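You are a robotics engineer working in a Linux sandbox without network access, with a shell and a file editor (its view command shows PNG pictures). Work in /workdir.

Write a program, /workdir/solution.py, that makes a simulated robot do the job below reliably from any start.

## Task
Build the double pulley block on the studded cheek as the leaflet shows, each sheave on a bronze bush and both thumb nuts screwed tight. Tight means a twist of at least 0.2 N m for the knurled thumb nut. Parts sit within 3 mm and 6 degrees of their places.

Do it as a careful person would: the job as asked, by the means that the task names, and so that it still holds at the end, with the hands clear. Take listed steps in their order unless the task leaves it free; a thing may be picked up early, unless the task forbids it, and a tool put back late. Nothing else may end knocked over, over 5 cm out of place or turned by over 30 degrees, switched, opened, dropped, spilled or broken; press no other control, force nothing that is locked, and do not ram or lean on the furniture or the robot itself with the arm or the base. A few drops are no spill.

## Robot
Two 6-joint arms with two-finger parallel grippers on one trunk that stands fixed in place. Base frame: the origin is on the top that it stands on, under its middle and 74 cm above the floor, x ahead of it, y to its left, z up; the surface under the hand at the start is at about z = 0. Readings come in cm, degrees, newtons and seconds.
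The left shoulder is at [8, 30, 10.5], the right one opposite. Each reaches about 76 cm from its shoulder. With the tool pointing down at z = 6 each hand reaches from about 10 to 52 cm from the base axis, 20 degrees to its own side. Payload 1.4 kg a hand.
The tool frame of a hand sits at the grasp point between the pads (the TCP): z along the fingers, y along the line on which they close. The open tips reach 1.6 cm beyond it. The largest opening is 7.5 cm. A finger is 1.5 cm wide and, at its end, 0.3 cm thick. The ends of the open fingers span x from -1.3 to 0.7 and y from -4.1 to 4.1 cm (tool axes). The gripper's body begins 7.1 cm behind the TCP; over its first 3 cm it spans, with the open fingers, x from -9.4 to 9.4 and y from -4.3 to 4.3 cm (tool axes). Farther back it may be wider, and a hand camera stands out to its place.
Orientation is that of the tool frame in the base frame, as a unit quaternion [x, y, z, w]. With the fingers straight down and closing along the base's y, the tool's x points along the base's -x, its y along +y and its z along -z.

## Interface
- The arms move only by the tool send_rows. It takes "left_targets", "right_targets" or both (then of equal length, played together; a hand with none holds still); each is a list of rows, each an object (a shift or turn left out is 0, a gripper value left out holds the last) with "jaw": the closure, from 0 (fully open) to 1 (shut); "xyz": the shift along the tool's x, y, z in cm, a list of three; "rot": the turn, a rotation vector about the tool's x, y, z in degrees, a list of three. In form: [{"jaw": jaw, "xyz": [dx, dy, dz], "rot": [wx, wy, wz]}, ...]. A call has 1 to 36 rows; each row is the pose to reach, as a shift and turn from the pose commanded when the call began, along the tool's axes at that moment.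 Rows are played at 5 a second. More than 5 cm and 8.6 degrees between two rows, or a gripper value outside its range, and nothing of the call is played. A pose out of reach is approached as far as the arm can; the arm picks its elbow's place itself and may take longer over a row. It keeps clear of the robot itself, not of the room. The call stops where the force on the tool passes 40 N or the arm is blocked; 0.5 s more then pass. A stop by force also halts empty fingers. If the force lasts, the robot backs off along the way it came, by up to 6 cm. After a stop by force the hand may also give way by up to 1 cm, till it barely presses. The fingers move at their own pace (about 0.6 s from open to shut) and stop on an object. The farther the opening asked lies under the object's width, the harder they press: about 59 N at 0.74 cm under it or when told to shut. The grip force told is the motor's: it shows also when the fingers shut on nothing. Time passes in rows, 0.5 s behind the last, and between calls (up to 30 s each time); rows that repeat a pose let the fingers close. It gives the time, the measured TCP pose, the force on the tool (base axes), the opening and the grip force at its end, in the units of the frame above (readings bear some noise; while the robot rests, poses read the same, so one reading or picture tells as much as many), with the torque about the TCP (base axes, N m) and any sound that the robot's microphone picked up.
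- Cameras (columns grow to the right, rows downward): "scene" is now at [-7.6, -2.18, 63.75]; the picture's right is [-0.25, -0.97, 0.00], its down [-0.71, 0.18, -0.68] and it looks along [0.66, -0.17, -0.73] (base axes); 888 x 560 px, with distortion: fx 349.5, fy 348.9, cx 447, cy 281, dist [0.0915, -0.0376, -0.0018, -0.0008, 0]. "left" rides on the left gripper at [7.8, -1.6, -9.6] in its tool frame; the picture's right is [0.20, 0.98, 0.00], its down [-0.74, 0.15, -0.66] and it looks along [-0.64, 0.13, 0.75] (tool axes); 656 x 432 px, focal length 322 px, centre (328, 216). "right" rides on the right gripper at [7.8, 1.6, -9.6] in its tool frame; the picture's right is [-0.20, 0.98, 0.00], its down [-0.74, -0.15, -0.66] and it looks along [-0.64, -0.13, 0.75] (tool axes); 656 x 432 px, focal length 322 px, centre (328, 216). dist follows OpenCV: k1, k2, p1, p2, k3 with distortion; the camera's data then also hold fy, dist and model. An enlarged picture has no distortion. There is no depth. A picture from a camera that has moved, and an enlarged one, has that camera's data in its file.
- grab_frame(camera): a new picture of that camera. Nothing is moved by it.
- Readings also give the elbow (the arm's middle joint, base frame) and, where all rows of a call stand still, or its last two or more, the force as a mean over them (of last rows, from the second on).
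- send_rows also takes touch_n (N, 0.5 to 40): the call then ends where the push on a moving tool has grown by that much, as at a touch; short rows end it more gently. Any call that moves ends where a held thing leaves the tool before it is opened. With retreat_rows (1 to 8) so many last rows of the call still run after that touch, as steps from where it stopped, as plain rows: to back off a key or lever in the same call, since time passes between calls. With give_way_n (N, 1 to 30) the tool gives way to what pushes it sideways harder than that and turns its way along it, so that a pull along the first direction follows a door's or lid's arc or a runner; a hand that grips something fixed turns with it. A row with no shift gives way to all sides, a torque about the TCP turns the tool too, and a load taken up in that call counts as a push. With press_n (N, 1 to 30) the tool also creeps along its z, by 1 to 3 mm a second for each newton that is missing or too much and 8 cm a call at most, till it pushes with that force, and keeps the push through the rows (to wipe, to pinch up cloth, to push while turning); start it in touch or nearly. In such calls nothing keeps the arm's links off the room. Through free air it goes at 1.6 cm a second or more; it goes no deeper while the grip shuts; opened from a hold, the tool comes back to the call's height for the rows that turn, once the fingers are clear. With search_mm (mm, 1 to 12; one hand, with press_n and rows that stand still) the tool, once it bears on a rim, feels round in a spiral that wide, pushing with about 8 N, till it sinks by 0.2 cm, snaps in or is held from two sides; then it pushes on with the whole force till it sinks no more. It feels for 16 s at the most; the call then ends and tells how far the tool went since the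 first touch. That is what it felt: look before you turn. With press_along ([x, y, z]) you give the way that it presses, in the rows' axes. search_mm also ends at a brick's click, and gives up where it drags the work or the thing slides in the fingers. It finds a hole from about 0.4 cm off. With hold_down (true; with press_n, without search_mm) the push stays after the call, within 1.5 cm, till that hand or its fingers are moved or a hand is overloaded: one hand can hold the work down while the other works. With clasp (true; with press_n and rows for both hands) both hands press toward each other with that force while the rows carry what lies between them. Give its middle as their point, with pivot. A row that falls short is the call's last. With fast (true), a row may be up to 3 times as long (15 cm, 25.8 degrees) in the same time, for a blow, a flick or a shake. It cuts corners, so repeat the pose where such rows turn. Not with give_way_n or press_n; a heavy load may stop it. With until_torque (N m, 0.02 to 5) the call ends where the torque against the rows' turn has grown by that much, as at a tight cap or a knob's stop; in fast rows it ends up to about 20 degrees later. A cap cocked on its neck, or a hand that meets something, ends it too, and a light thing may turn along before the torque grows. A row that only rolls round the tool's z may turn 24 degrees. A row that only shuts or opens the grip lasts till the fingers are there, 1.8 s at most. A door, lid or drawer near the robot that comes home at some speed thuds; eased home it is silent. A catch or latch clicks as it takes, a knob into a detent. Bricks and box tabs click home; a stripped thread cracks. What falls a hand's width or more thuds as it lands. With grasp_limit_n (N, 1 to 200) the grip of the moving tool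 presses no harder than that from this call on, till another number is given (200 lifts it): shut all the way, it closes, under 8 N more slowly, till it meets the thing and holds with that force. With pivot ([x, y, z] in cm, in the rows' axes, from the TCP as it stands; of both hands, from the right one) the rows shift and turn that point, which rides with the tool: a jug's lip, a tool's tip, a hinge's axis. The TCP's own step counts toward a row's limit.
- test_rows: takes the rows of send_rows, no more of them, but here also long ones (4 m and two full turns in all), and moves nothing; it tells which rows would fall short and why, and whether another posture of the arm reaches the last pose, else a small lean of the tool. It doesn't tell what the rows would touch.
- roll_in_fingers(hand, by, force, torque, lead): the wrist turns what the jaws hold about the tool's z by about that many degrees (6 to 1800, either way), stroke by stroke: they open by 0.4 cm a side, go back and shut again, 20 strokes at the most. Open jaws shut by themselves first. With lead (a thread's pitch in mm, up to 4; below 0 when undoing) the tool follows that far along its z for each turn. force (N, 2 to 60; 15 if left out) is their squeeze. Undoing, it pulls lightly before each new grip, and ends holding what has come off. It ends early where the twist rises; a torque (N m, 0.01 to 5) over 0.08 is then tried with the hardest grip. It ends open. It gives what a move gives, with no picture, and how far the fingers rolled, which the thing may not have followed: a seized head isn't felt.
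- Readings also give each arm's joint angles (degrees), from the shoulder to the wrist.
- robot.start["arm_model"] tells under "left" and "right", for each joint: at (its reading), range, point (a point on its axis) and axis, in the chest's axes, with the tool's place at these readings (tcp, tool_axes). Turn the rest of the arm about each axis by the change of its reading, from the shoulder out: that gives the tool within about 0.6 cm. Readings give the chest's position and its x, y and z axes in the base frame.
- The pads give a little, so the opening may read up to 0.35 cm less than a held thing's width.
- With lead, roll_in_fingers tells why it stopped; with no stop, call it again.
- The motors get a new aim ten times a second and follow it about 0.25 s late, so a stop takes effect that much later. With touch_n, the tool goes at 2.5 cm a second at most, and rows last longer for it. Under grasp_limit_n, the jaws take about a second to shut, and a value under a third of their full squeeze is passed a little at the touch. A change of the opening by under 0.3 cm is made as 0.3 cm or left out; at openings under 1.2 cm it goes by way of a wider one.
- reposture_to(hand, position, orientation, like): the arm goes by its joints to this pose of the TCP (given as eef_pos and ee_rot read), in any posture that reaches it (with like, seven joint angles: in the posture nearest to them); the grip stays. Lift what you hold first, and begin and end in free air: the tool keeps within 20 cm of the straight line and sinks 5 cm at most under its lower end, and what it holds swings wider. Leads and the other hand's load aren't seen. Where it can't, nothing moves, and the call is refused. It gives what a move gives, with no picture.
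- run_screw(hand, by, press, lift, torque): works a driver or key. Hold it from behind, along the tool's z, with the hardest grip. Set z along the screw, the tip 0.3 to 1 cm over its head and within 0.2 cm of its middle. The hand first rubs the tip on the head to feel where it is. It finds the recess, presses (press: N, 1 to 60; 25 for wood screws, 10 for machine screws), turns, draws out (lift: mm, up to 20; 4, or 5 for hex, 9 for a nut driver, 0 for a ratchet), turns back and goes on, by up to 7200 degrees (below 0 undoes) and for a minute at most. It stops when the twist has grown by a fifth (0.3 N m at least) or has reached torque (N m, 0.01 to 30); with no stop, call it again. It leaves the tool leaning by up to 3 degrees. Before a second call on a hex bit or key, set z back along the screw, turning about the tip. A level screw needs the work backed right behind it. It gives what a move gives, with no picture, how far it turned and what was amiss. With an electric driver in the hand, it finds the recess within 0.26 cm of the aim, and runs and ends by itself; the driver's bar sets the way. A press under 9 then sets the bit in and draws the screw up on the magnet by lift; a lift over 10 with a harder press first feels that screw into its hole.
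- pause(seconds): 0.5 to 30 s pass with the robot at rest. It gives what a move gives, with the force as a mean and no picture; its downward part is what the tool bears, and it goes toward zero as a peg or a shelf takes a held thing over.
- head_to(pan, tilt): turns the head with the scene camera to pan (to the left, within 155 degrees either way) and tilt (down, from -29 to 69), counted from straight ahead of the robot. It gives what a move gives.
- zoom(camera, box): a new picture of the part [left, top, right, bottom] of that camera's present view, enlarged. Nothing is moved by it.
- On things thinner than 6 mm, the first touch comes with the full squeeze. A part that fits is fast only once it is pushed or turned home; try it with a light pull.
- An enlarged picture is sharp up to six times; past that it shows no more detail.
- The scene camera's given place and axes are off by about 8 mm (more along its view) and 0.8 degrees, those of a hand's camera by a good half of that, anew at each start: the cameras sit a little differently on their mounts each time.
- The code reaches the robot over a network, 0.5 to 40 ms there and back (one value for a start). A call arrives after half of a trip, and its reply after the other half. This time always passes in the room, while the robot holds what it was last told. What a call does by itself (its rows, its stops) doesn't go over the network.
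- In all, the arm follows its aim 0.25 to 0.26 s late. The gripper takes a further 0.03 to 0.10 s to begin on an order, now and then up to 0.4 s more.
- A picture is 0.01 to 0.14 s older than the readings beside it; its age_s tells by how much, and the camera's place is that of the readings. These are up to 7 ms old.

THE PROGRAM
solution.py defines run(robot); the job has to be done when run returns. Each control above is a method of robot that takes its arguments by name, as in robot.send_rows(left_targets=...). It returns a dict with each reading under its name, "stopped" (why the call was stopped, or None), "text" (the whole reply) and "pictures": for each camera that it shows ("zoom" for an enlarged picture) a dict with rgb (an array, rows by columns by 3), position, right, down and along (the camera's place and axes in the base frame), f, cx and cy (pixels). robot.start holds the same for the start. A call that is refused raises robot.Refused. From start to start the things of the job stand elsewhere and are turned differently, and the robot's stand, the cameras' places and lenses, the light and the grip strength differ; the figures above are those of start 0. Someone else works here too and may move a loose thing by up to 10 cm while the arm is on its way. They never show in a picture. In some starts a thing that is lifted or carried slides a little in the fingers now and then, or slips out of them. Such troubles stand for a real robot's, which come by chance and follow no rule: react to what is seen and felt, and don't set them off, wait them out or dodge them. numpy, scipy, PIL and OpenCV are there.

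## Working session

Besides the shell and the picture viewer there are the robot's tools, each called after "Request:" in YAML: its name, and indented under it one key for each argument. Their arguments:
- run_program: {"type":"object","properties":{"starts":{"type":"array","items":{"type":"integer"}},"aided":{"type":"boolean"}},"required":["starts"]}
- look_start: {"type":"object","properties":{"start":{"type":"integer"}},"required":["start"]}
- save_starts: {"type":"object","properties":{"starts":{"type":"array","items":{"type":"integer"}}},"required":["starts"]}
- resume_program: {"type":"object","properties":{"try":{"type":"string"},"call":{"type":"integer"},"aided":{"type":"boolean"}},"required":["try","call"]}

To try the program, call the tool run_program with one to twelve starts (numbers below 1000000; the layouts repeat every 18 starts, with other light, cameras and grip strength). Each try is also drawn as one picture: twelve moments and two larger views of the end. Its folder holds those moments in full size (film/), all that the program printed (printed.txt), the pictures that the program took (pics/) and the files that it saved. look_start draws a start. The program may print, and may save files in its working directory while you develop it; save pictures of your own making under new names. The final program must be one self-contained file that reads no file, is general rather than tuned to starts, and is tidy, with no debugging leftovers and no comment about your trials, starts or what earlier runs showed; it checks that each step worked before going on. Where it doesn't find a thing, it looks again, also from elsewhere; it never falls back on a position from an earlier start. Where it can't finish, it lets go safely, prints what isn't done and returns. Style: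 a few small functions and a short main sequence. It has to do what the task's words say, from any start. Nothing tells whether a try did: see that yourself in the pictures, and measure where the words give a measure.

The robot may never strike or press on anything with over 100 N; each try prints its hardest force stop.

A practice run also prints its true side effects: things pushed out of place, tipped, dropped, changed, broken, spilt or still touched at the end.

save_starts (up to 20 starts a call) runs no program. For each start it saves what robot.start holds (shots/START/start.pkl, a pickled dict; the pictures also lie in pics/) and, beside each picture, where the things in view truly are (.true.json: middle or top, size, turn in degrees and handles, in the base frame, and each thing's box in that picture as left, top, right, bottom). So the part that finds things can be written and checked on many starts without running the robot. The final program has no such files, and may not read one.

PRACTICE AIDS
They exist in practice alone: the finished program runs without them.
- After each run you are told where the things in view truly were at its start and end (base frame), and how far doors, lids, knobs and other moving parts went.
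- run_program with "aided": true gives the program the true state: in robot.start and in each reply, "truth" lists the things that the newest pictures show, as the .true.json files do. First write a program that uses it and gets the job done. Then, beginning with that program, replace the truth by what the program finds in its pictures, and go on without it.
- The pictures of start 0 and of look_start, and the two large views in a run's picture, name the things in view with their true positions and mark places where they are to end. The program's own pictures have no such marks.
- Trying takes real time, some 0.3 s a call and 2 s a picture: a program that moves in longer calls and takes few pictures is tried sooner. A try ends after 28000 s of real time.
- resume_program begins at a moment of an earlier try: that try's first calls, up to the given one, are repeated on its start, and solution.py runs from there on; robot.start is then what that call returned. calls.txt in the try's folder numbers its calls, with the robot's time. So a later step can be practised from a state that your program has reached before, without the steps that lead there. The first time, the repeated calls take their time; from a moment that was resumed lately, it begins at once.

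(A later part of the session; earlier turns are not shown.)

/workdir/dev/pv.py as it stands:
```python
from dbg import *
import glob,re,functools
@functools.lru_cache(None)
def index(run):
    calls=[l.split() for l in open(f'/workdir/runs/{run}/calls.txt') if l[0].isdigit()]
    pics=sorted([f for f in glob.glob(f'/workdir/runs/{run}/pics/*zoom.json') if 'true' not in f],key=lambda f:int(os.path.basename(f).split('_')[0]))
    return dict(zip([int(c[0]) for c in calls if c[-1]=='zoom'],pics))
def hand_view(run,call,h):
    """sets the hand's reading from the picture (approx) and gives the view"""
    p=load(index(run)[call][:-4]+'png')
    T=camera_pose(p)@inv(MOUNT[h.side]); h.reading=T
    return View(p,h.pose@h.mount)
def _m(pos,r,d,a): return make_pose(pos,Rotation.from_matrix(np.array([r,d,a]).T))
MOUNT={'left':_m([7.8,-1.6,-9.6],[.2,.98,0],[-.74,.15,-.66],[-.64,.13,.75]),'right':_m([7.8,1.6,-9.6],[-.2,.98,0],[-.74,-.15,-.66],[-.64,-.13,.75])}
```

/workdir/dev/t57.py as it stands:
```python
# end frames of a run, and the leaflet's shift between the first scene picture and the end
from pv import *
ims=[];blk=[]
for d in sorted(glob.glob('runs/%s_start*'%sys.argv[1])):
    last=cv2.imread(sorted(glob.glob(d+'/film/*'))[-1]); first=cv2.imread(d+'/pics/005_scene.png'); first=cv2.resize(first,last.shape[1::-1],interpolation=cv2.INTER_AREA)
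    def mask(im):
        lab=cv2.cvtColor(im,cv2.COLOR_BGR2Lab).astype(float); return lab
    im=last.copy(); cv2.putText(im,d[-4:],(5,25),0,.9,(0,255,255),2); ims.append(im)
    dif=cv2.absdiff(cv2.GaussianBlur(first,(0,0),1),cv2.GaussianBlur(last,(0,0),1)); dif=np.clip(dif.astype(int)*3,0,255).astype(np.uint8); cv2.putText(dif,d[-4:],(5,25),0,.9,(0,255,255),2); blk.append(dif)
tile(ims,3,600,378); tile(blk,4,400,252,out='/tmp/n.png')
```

Request:
run_program:
  starts: [1063,1065,1066,1067,1068,1072,1073,1074,1076,1078]

```text
start 1063: the program ran to its end; ended at 1572 s after 2320 calls; force stops 0; side effects: none; picture: runs/054_start1063/film.png
truly, at the start (base frame, cm): studded cheek middle [22.5, 2.5, 3.9], turned 141.0 degrees; hook plate middle [56.7, -39.5, 2.2], turned -42.0 degrees; top cheek middle [60.8, -31.5, 2.2], turned -45.0 degrees; bronze bush middle [27.8, -36.1, 0.9], turned 125.0 degrees; rope sheave middle [45.3, -26.0, 0.8], turned 39.0 degrees; steel spacer middle [31.5, -5.8, 0.9], turned 103.0 degrees; steel spacer middle [16.7, -4.6, 0.9], turned 2.0 degrees; bronze bush middle [31.0, -22.6, 0.9], turned 89.0 degrees; rope sheave middle [12.9, 15.2, 0.8], turned -90.0 degrees; steel spacer middle [8.8, -3.0, 0.9], turned -99.0 degrees; steel spacer middle [24.5, -9.8, 0.9], turned 132.0 degrees; thick washer middle [44.9, -7.4, 2.3], turned -45.0 degrees; thick washer middle [49.1, -11.7, 2.3], turned -45.0 degrees; knurled thumb nut middle [36.2, -16.3, 0.6], turned 76.0 degrees; knurled thumb nut middle [61.4, -22.0, 0.6], turned 27.0 degrees; pulley leaflet middle [62.3, 0.8, 13.3], turned -41.0 degrees
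truly, at the end (base frame, cm): studded cheek middle [22.5, 2.5, 3.9], turned 141.0 degrees; hook plate middle [19.9, 4.7, 3.0], turned 141.0 degrees; top cheek middle [22.4, 2.5, 5.6], turned 142.0 degrees; thick washer middle [26.1, -0.4, 6.1], turned 13.0 degrees; thick washer middle [49.8, -11.1, 1.9], turned -30.0 degrees; knurled thumb nut middle [36.2, -16.3, 0.6], turned 76.0 degrees; knurled thumb nut middle [61.4, -22.0, 0.6], turned 27.0 degrees
Setback: the washer is not in the fingers
Setback: no washer is to be seen
Setback: no washer is to be seen
Setback: no washer is to be seen
Setback: no washer is to be seen
Setback: no washer is to be seen
Not done: putting on a washer, putting on a nut, putting on a nut, tightening a nut, tightening a nut

start 1065: the program ran to its end; ended at 1506 s after 949 calls; force stops 0; side effects: none; picture: runs/054_start1065/film.png
truly, at the start (base frame, cm): studded cheek middle [25.0, -3.3, 3.9], turned -13.0 degrees; hook plate middle [31.5, -27.9, 2.2], turned -90.0 degrees; top cheek middle [40.7, -25.3, 2.2], turned -90.0 degrees; bronze bush middle [28.4, 16.7, 0.9], turned -33.0 degrees; rope sheave middle [37.9, 3.9, 0.8], turned 71.0 degrees; steel spacer middle [15.1, -11.6, 0.9], turned -94.0 degrees; steel spacer middle [27.2, -10.6, 0.9], turned -126.0 degrees; bronze bush middle [57.5, 27.4, 0.9], turned -135.0 degrees; rope sheave middle [17.2, 30.5, 0.8], turned 76.0 degrees; steel spacer middle [19.8, 12.3, 0.9], turned 114.0 degrees; steel spacer middle [23.4, 37.8, 0.9], turned -177.0 degrees; thick washer middle [47.2, 1.4, 0.9], turned -84.0 degrees; thick washer middle [46.5, -3.0, 2.3], turned -90.0 degrees; knurled thumb nut middle [40.4, -4.3, 0.6], turned -46.0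 degrees; knurled thumb nut middle [50.0, -10.9, 0.6], turned 22.0 degrees; pulley leaflet middle [66.2, 1.5, 13.3], turned -89.0 degrees
truly, at the end (base frame, cm): studded cheek middle [17.4, 0.1, 3.9], turned 69.0 degrees; hook plate middle [18.5, 3.2, 3.0], turned 69.0 degrees; top cheek middle [17.4, 0.0, 5.6], turned -111.0 degrees; rope sheave middle [17.4, 0.1, 1.6], turned 4.0 degrees; bronze bush middle [17.4, 0.1, 4.3], turned 118.0 degrees; rope sheave middle [17.4, 0.1, 4.2], turned -97.0 degrees; knurled thumb nut middle [19.0, 4.4, 6.8], turned 170.0 degrees; knurled thumb nut middle [15.7, -4.3, 6.8], turned -154.0 degrees
Setback: the bush does not go on
The block is built and both nuts are tight.

start 1066: the program ran to its end; ended at 1366 s after 878 calls; force stops 0; side effects: none; picture: runs/054_start1066/film.png
truly, at the start (base frame, cm): studded cheek middle [30.6, -3.4, 3.9], turned -89.0 degrees; hook plate middle [26.5, -32.9, 2.2], turned -90.0 degrees; top cheek middle [35.7, -30.3, 2.2], turned -90.0 degrees; bronze bush middle [44.6, 17.5, 0.9], turned -46.0 degrees; rope sheave middle [27.4, 9.1, 0.8], turned 125.0 degrees; steel spacer middle [29.9, -12.5, 0.9], turned 162.0 degrees; steel spacer middle [36.5, -17.4, 0.9], turned -88.0 degrees; bronze bush middle [23.8, 26.5, 0.9], turned 46.0 degrees; rope sheave middle [51.5, 25.3, 0.8], turned 160.0 degrees; steel spacer middle [38.7, 4.2, 0.9], turned 128.0 degrees; steel spacer middle [36.3, 12.5, 0.9], turned 157.0 degrees; thick washer middle [41.5, -2.1, 2.3], turned -86.0 degrees; thick washer middle [41.5, -8.0, 2.3], turned -90.0 degrees; knurled thumb nut middle [12.7, -19.1, 0.6], turned 150.0 degrees; knurled thumb nut middle [18.1,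 -24.2, 0.6], turned 34.0 degrees; pulley leaflet middle [56.0, -10.9, 13.3], turned -92.0 degrees
truly, at the end (base frame, cm): studded cheek middle [20.7, -4.6, 3.9], turned -91.0 degrees; hook plate middle [20.9, -1.1, 3.0], turned 89.0 degrees; top cheek middle [20.7, -4.5, 5.6], turned 89.0 degrees; bronze bush middle [20.8, -4.6, 4.3], turned -114.0 degrees; rope sheave middle [20.8, -4.6, 1.6], turned 74.0 degrees; rope sheave middle [20.8, -4.6, 4.2], turned -21.0 degrees; steel spacer middle [20.7, -9.3, 4.3], turned 128.0 degrees; knurled thumb nut middle [20.6, -9.3, 6.8], turned 100.0 degrees; knurled thumb nut middle [20.8, 0.1, 6.8], turned 93.0 degrees
Setback: the top cheek is not in the fingers
Setback: the nut is not in the fingers
The block is built and both nuts are tight.

start 1067: the program ran to its end; ended at 1301 s after 871 calls; force stops 0; side effects: none; picture: runs/054_start1067/film.png
truly, at the start (base frame, cm): studded cheek middle [21.8, -4.0, 3.9], turned -88.0 degrees; hook plate middle [32.4, -38.2, 2.2], turned -91.0 degrees; top cheek middle [40.7, -35.3, 2.2], turned -90.0 degrees; bronze bush middle [29.7, 14.8, 0.9], turned 76.0 degrees; rope sheave middle [36.8, 11.5, 0.8], turned 94.0 degrees; steel spacer middle [28.3, -7.7, 0.9], turned 66.0 degrees; steel spacer middle [44.8, 22.0, 0.9], turned 158.0 degrees; bronze bush middle [27.7, 19.5, 0.9], turned 117.0 degrees; rope sheave middle [46.1, 3.0, 0.8], turned -98.0 degrees; steel spacer middle [30.1, 1.3, 0.9], turned 41.0 degrees; steel spacer middle [35.7, 33.4, 0.9], turned 73.0 degrees; thick washer middle [46.5, -7.0, 2.3], turned -90.0 degrees; thick washer middle [46.5, -13.0, 2.3], turned -90.0 degrees; knurled thumb nut middle [46.5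, -22.4, 0.6], turned -59.0 degrees; knurled thumb nut middle [38.0, -4.1, 0.6], turned -119.0 degrees; pulley leaflet middle [62.7, 2.4, 13.3], turned -91.0 degrees
truly, at the end (base frame, cm): studded cheek middle [18.0, -0.8, 3.9], turned -105.0 degrees; hook plate middle [18.8, 2.5, 3.0], turned 75.0 degrees; top cheek middle [18.0, -0.7, 5.6], turned 75.0 degrees; rope sheave middle [18.0, -0.7, 1.6], turned 19.0 degrees; steel spacer middle [16.8, -5.3, 4.3], turned 129.0 degrees; rope sheave middle [18.0, -0.7, 4.2], turned -53.0 degrees; steel spacer middle [19.1, 3.9, 4.3], turned -43.0 degrees; knurled thumb nut middle [19.1, 3.8, 6.8], turned 35.0 degrees; knurled thumb nut middle [16.8, -5.3, 6.8], turned -134.0 degrees
The block is built and both nuts are tight.

start 1068: the program ran to its end; ended at 1336 s after 868 calls; force stops 0; side effects: none; picture: runs/054_start1068/film.png
truly, at the start (base frame, cm): studded cheek middle [49.4, -30.9, 3.9], turned 101.0 degrees; hook plate middle [32.8, -38.1, 2.2], turned -90.0 degrees; top cheek middle [40.7, -35.3, 2.2], turned -90.0 degrees; bronze bush middle [40.5, -13.8, 0.9], turned -106.0 degrees; rope sheave middle [30.8, 15.9, 0.8], turned -103.0 degrees; steel spacer middle [35.3, 2.7, 0.9], turned -113.0 degrees; steel spacer middle [42.2, 5.4, 0.9], turned 153.0 degrees; bronze bush middle [43.6, 11.5, 0.9], turned 120.0 degrees; rope sheave middle [30.6, -12.4, 0.8], turned -115.0 degrees; steel spacer middle [32.4, 25.9, 0.9], turned -120.0 degrees; steel spacer middle [20.3, 20.9, 0.9], turned 100.0 degrees; thick washer middle [45.9, -8.8, 0.9], turned -91.0 degrees; thick washer middle [46.5, -13.0, 2.3], turned -90.0 degrees; knurled thumb nut middle [27.9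, -3.4, 0.6], turned -144.0 degrees; knurled thumb nut middle [15.3, -4.7, 0.6], turned -21.0 degrees; pulley leaflet middle [66.4, -9.6, 13.3], turned -91.0 degrees
truly, at the end (base frame, cm): studded cheek middle [19.0, 5.8, 3.9], turned 131.0 degrees; hook plate middle [16.9, 8.4, 3.0], turned 130.0 degrees; top cheek middle [19.1, 5.8, 5.6], turned 131.0 degrees; rope sheave middle [19.1, 5.9, 1.6], turned -117.0 degrees; bronze bush middle [19.1, 5.9, 1.7], turned 101.0 degrees; rope sheave middle [19.1, 5.8, 4.2], turned -22.0 degrees; thick washer middle [16.0, 9.4, 6.1], turned -57.0 degrees; knurled thumb nut middle [16.0, 9.4, 6.8], turned -63.0 degrees; knurled thumb nut middle [22.1, 2.3, 6.8], turned 2.0 degrees
Setback: the spacer is not where it was
The block is built and both nuts are tight.

start 1072: the program ran to its end; ended at 1336 s after 855 calls; force stops 0; side effects: none; picture: runs/054_start1072/film.png
truly, at the start (base frame, cm): studded cheek middle [29.3, -6.1, 3.9], turned -122.0 degrees; hook plate middle [52.8, -29.0, 2.2], turned -46.0 degrees; top cheek middle [57.3, -20.9, 2.2], turned -45.0 degrees; bronze bush middle [22.8, -13.5, 0.9], turned 34.0 degrees; rope sheave middle [21.3, 10.0, 0.8], turned 17.0 degrees; steel spacer middle [35.0, -21.6, 0.9], turned 48.0 degrees; steel spacer middle [12.6, -5.9, 0.9], turned 46.0 degrees; bronze bush middle [39.4, 26.7, 0.9], turned -65.0 degrees; rope sheave middle [12.7, 16.2, 0.8], turned 178.0 degrees; steel spacer middle [33.8, 16.9, 0.9], turned 24.0 degrees; steel spacer middle [36.7, 11.2, 0.9], turned 26.0 degrees; thick washer middle [41.4, 3.2, 2.3], turned -45.0 degrees; thick washer middle [44.2, 0.0, 0.9], turned -64.0 degrees; knurled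 thumb nut middle [31.3, -15.6, 0.6], turned 155.0 degrees; knurled thumb nut middle [34.4, -32.4, 0.6], turned 25.0 degrees; pulley leaflet middle [60.2, 10.2, 13.3], turned -45.0 degrees
truly, at the end (base frame, cm): studded cheek middle [23.8, -1.6, 3.9], turned -140.0 degrees; hook plate middle [26.5, 0.6, 3.0], turned 39.0 degrees; top cheek middle [23.8, -1.6, 5.6], turned 39.0 degrees; rope sheave middle [23.9, -1.5, 1.6], turned -136.0 degrees; bronze bush middle [23.9, -1.6, 4.3], turned -86.0 degrees; rope sheave middle [23.9, -1.6, 4.2], turned 69.0 degrees; steel spacer middle [27.5, 1.3, 4.3], turned -166.0 degrees; steel spacer middle [20.2, -4.5, 1.7], turned -64.0 degrees; thick washer middle [27.4, 1.4, 6.1], turned 165.0 degrees; knurled thumb nut middle [27.5, 1.4, 6.8], turned 142.0 degrees; knurled thumb nut middle [20.2, -4.6, 6.8], turned 39.0 degrees
Setback: the washer is not where it was
The block is built and both nuts are tight.

start 1073: the program ran to its end; ended at 1217 s after 789 calls; force stops 0; side effects: none; picture: runs/054_start1073/film.png
truly, at the start (base frame, cm): studded cheek middle [27.2, -13.5, 3.9], turned 79.0 degrees; hook plate middle [31.5, -37.9, 2.2], turned -90.0 degrees; top cheek middle [39.2, -35.7, 2.2], turned -89.0 degrees; bronze bush middle [28.4, 9.9, 0.9], turned -78.0 degrees; rope sheave middle [37.3, 8.4, 0.8], turned 105.0 degrees; steel spacer middle [47.6, 6.9, 0.9], turned -141.0 degrees; steel spacer middle [35.8, -8.4, 0.9], turned 116.0 degrees; bronze bush middle [17.9, -3.1, 0.9], turned -61.0 degrees; rope sheave middle [14.4, 3.4, 0.8], turned -111.0 degrees; steel spacer middle [18.7, -10.7, 0.9], turned -36.0 degrees; steel spacer middle [47.4, 28.2, 0.9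], turned 152.0 degrees; thick washer middle [46.6, -8.9, 0.9], turned -82.0 degrees; thick washer middle [46.5, -13.0, 2.3], turned -90.0 degrees; knurled thumb nut middle [23.6, -25.2, 0.6], turned 16.0 degrees; knurled thumb nut middle [48.4, -26.5, 0.6], turned 102.0 degrees; pulley leaflet middle [65.4, -10.8, 13.3], turned -91.0 degrees
truly, at the end (base frame, cm): studded cheek middle [26.4, 1.4, 3.9], turned 98.0 degrees; hook plate middle [25.9, 4.7, 3.0], turned 98.0 degrees; top cheek middle [26.4, 1.3, 5.6], turned -83.0 degrees; rope sheave middle [26.3, 1.4, 4.2], turned 54.0 degrees; steel spacer middle [25.8, 6.0, 4.3], turned 56.0 degrees; rope sheave middle [26.3, 1.4, 1.6], turned -121.0 degrees; steel spacer middle [27.0, -3.3, 4.3], turned 57.0 degrees; thick washer middle [25.8, 6.0, 6.1], turned 114.0 degrees; knurled thumb nut middle [25.8, 6.0, 6.8], turned 27.0 degrees; knurled thumb nut middle [27.0, -3.3, 6.8], turned 15.0 degrees
The block is built and both nuts are tight.

start 1074: the program ran to its end; ended at 1309 s after 843 calls; force stops 0; side effects: none; picture: runs/054_start1074/film.png
truly, at the start (base frame, cm): studded cheek middle [27.3, 5.2, 3.9], turned -105.0 degrees; hook plate middle [26.5, -32.9, 2.2], turned -90.0 degrees; top cheek middle [35.7, -30.3, 2.2], turned -90.0 degrees; bronze bush middle [15.4, 1.0, 0.9], turned 27.0 degrees; rope sheave middle [15.0, 23.5, 0.8], turned -111.0 degrees; steel spacer middle [28.9, -13.8, 0.9], turned -135.0 degrees; steel spacer middle [38.6, 10.5, 0.9], turned -12.0 degrees; bronze bush middle [45.1, 12.0, 0.9], turned 137.0 degrees; rope sheave middle [31.1, 31.8, 0.8], turned 172.0 degrees; steel spacer middle [26.1, -8.1, 0.9], turned 87.0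 degrees; steel spacer middle [45.9, -12.8, 0.9], turned -34.0 degrees; thick washer middle [41.5, -2.0, 2.3], turned -90.0 degrees; thick washer middle [41.5, -8.0, 2.3], turned -90.0 degrees; knurled thumb nut middle [18.4, -12.5, 0.6], turned 111.0 degrees; knurled thumb nut middle [13.7, -11.2, 0.6], turned -177.0 degrees; pulley leaflet middle [60.2, -9.8, 13.3], turned -90.0 degrees
truly, at the end (base frame, cm): studded cheek middle [23.8, 3.0, 3.9], turned -61.0 degrees; hook plate middle [22.1, 6.0, 3.0], turned 119.0 degrees; top cheek middle [23.9, 3.0, 5.6], turned 119.0 degrees; steel spacer middle [26.2, -1.1, 1.7], turned -26.0 degrees; bronze bush middle [23.8, 3.0, 4.3], turned 127.0 degrees; rope sheave middle [23.8, 3.1, 4.2], turned 143.0 degrees; thick washer middle [21.5, 7.1, 6.1], turned -59.0 degrees; knurled thumb nut middle [21.5, 7.1, 6.8], turned 109.0 degrees; knurled thumb nut middle [26.1, -1.1, 6.8], turned 130.0 degrees
Setback: the sheave is not where it was
The block is built and both nuts are tight.

start 1076: the program ran to its end; ended at 1417 s after 957 calls; force stops 0; side effects: none; picture: runs/054_start1076/film.png
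truly, at the start (base frame, cm): studded cheek middle [3.3, -51.5, 3.9], turned 156.0 degrees; hook plate middle [27.6, -62.9, 2.2], turned -93.0 degrees; top cheek middle [35.7, -60.3, 2.2], turned -90.0 degrees; bronze bush middle [39.9, -19.8, 0.9], turned 167.0 degrees; rope sheave middle [13.8, -39.7, 0.8], turned -28.0 degrees; steel spacer middle [21.0, -19.6, 0.9], turned -21.0 degrees; steel spacer middle [15.8, -17.8, 0.9], turned 103.0 degrees; bronze bush middle [14.1, -13.4, 0.9], turned 77.0 degrees; rope sheave middle [54.3, -11.6, 0.8], turned 11.0 degrees; steel spacer middle [42.6, 3.1, 0.9], turned 176.0 degrees; steel spacer middle [33.6, -9.9, 0.9], turned 131.0 degrees; thick washer middle [41.7, -33.4, 1.6], turned -107.0 degrees; thick washer middle [41.5, -38.0, 2.3], turned -90.0 degrees; knurled thumb nut middle [20.0, -57.8, 0.6], turned 180.0 degrees; knurled thumb nut middle [34.4, -45.7, 0.6], turned 44.0 degrees; pulley leaflet middle [60.7, -42.5, 13.3], turned -89.0 degrees
truly, at the end (base frame, cm): studded cheek middle [18.3, -1.2, 3.9], turned -102.0 degrees; hook plate middle [18.9, 2.1, 3.0], turned 78.0 degrees; top cheek middle [18.3, -1.1, 5.6], turned 77.0 degrees; rope sheave middle [18.3, -1.3, 4.2], turned 48.0 degrees; rope sheave middle [18.3, -1.1, 1.6], turned 49.0 degrees; knurled thumb nut middle [17.3, -5.8, 6.8], turned -93.0 degrees; knurled thumb nut middle [19.3, 3.4, 6.8], turned 66.0 degrees
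The block is built and both nuts are tight.

start 1078: the program ran to its end; ended at 1525 s after 1062 calls; force stops 0; side effects: none; picture: runs/054_start1078/film.png
truly, at the start (base frame, cm): studded cheek middle [26.3, 14.3, 3.9], turned 60.0 degrees; hook plate middle [31.5, -37.9, 2.2], turned -90.0 degrees; top cheek middle [40.7, -35.3, 2.2], turned -90.0 degrees; bronze bush middle [62.5, 10.3, 0.9], turned 174.0 degrees; rope sheave middle [41.2, 11.8, 0.8], turned 43.0 degrees; steel spacer middle [47.9, 7.1, 0.9], turned -25.0 degrees; steel spacer middle [39.6, -16.0, 0.9], turned -115.0 degrees; bronze bush middle [41.1, -2.0, 0.9], turned -172.0 degrees; rope sheave middle [43.5, 20.5, 0.8], turned 9.0 degrees; steel spacer middle [13.4, -13.2, 0.9], turned -95.0 degrees; steel spacer middle [43.5, 26.4, 0.9], turned -138.0 degrees; thick washer middle [46.8, -9.1, 0.9], turned -92.0 degrees; thick washer middle [46.4, -13.0, 2.3], turned -89.0 degrees; knurled thumb nut middle [46.7, -46.2, 0.6], turned -104.0 degrees; knurled thumb nut middle [25.0, -17.2, 0.6], turned -82.0 degrees; pulley leaflet middle [62.9, -19.0, 13.3], turned -86.0 degrees
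truly, at the end (base frame, cm): studded cheek middle [19.6, -1.0, 3.9], turned 70.0 degrees; hook plate middle [20.8, 2.1, 3.0], turned 70.0 degrees; top cheek middle [19.7, -1.0, 5.6], turned 70.0 degrees; rope sheave middle [19.7, -1.0, 1.6], turned -34.0 degrees; steel spacer middle [21.3, 3.4, 4.3], turned 137.0 degrees; rope sheave middle [19.7, -1.0, 4.2], turned -81.0 degrees; steel spacer middle [18.1, -5.4, 4.3], turned -174.0 degrees; knurled thumb nut middle [18.0, -5.4, 6.8], turned -44.0 degrees; knurled thumb nut middle [21.2, 3.4, 6.8], turned 76.0 degrees
Setback: the hook plate is not in the fingers
Setback: the hook plate is not in the fingers
Setback: the spacer is not in the fingers
Setback: the nut is not in the fingers
The block is built and both nuts are tight.
```

```bash
cd /workdir && cmp solution.py dev/final_v4.py && echo same && export PYTHONPATH=dev:$PYTHONPATH OMP_NUM_THREADS=1 && timeout 100 python3 dev/t57.py 054; ls runs | grep 054
```

```text
same
054_start1063
054_start1065
054_start1066
054_start1067
054_start1068
054_start1072
054_start1073
054_start1074
054_start1076
054_start1078
```

View /tmp/m.png

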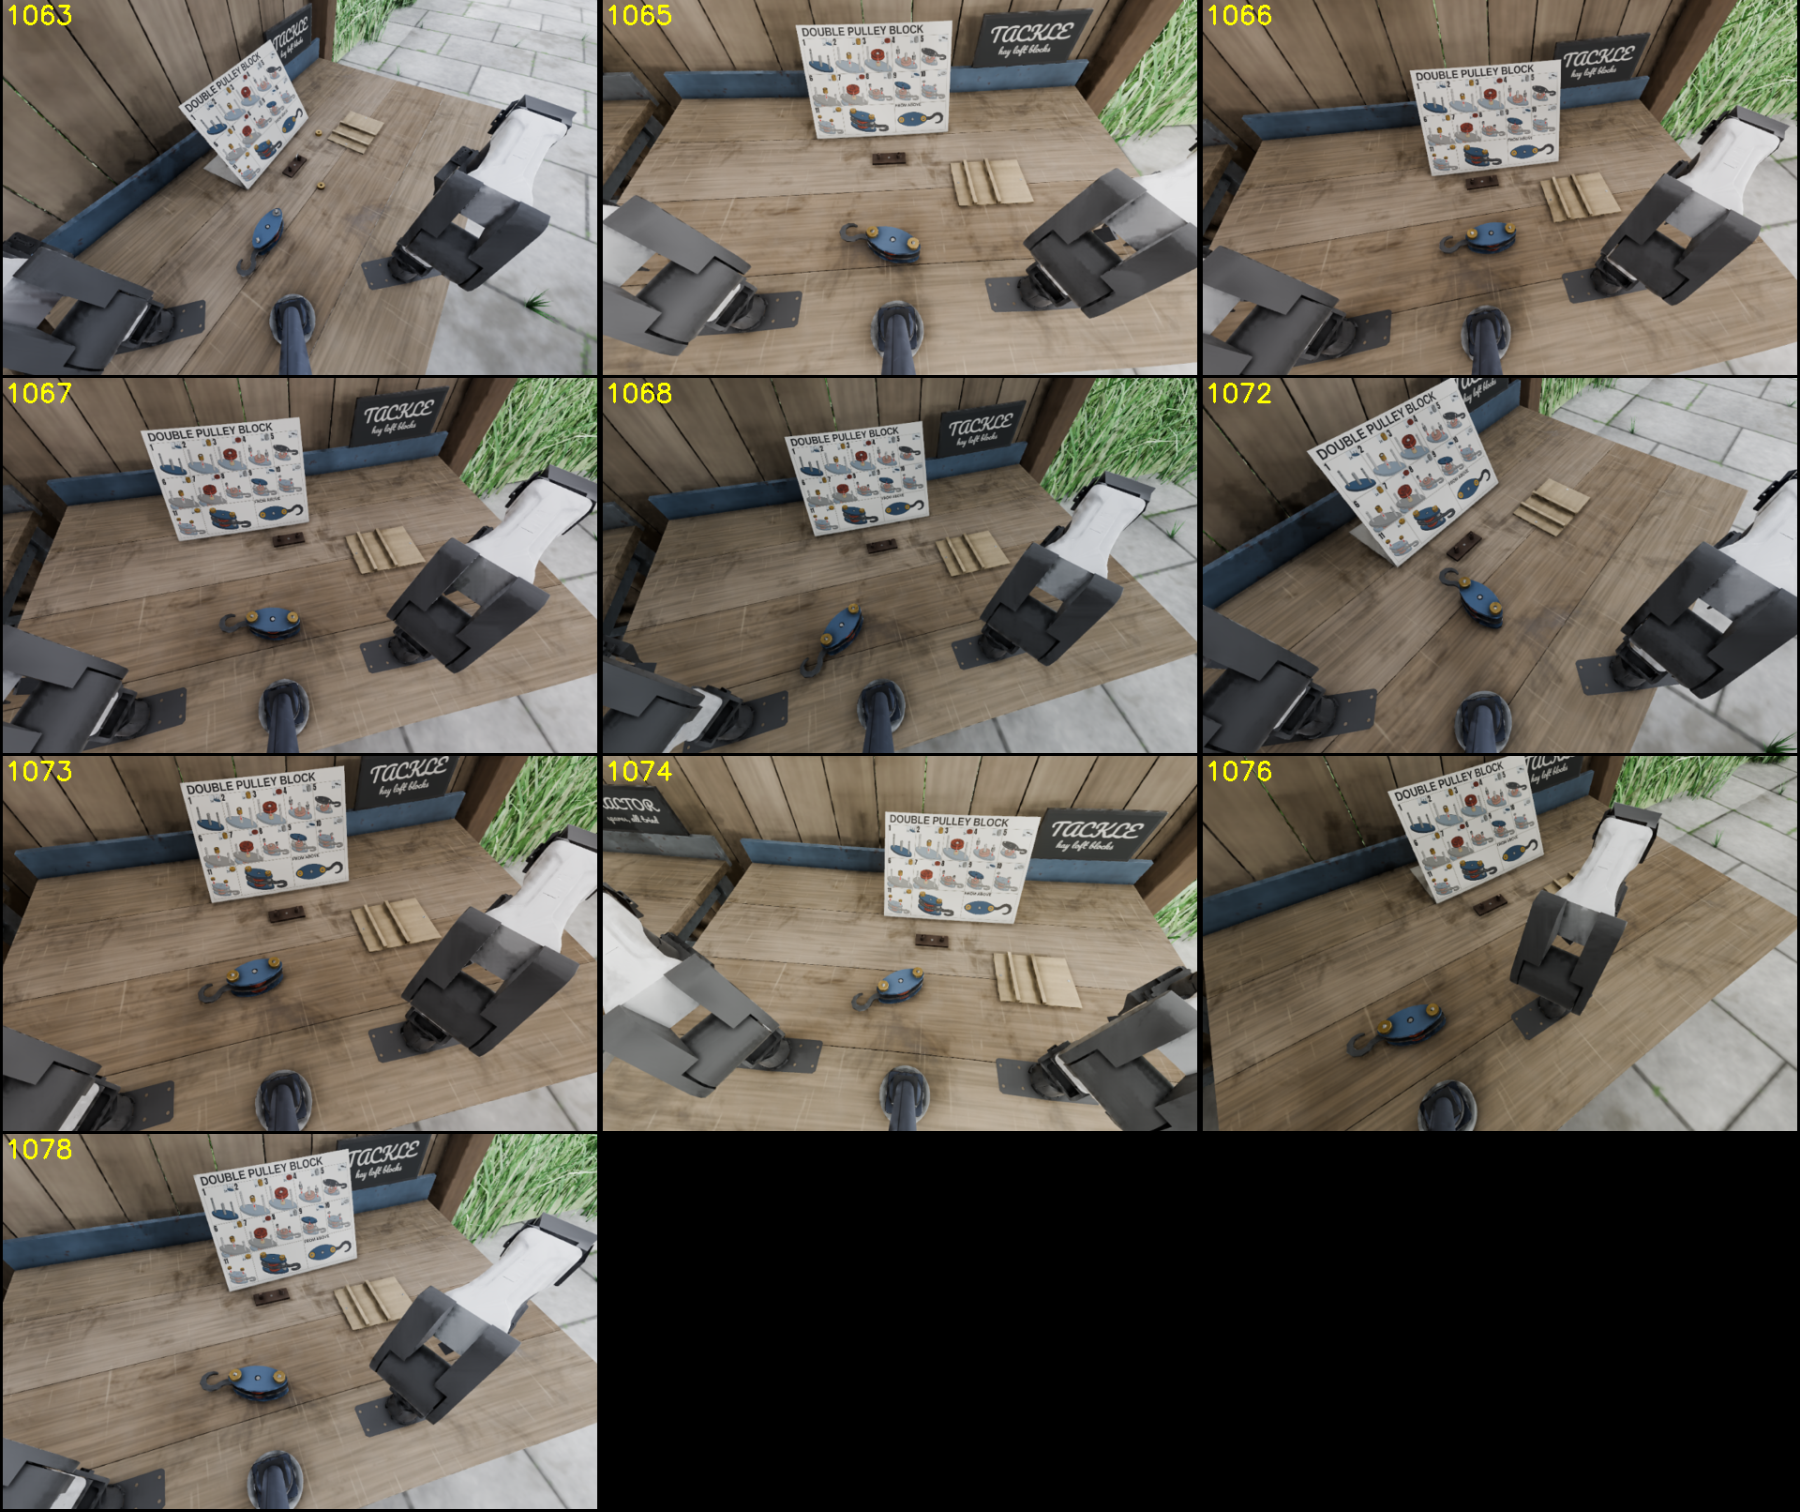

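```bash
cd /workdir && tail -n 25 runs/054_start1063/printed.txt; ls runs/054_start1063
```

```text
Setback: the washer is not in the fingers
Setback: no washer is to be seen
Setback: no washer is to be seen
Setback: no washer is to be seen
Setback: no washer is to be seen
Setback: no washer is to be seen
Not done: putting on a washer, putting on a nut, putting on a nut, tightening a nut, tightening a nut
calls.txt
film
film.png
pics
printed.txt
solution.py
```

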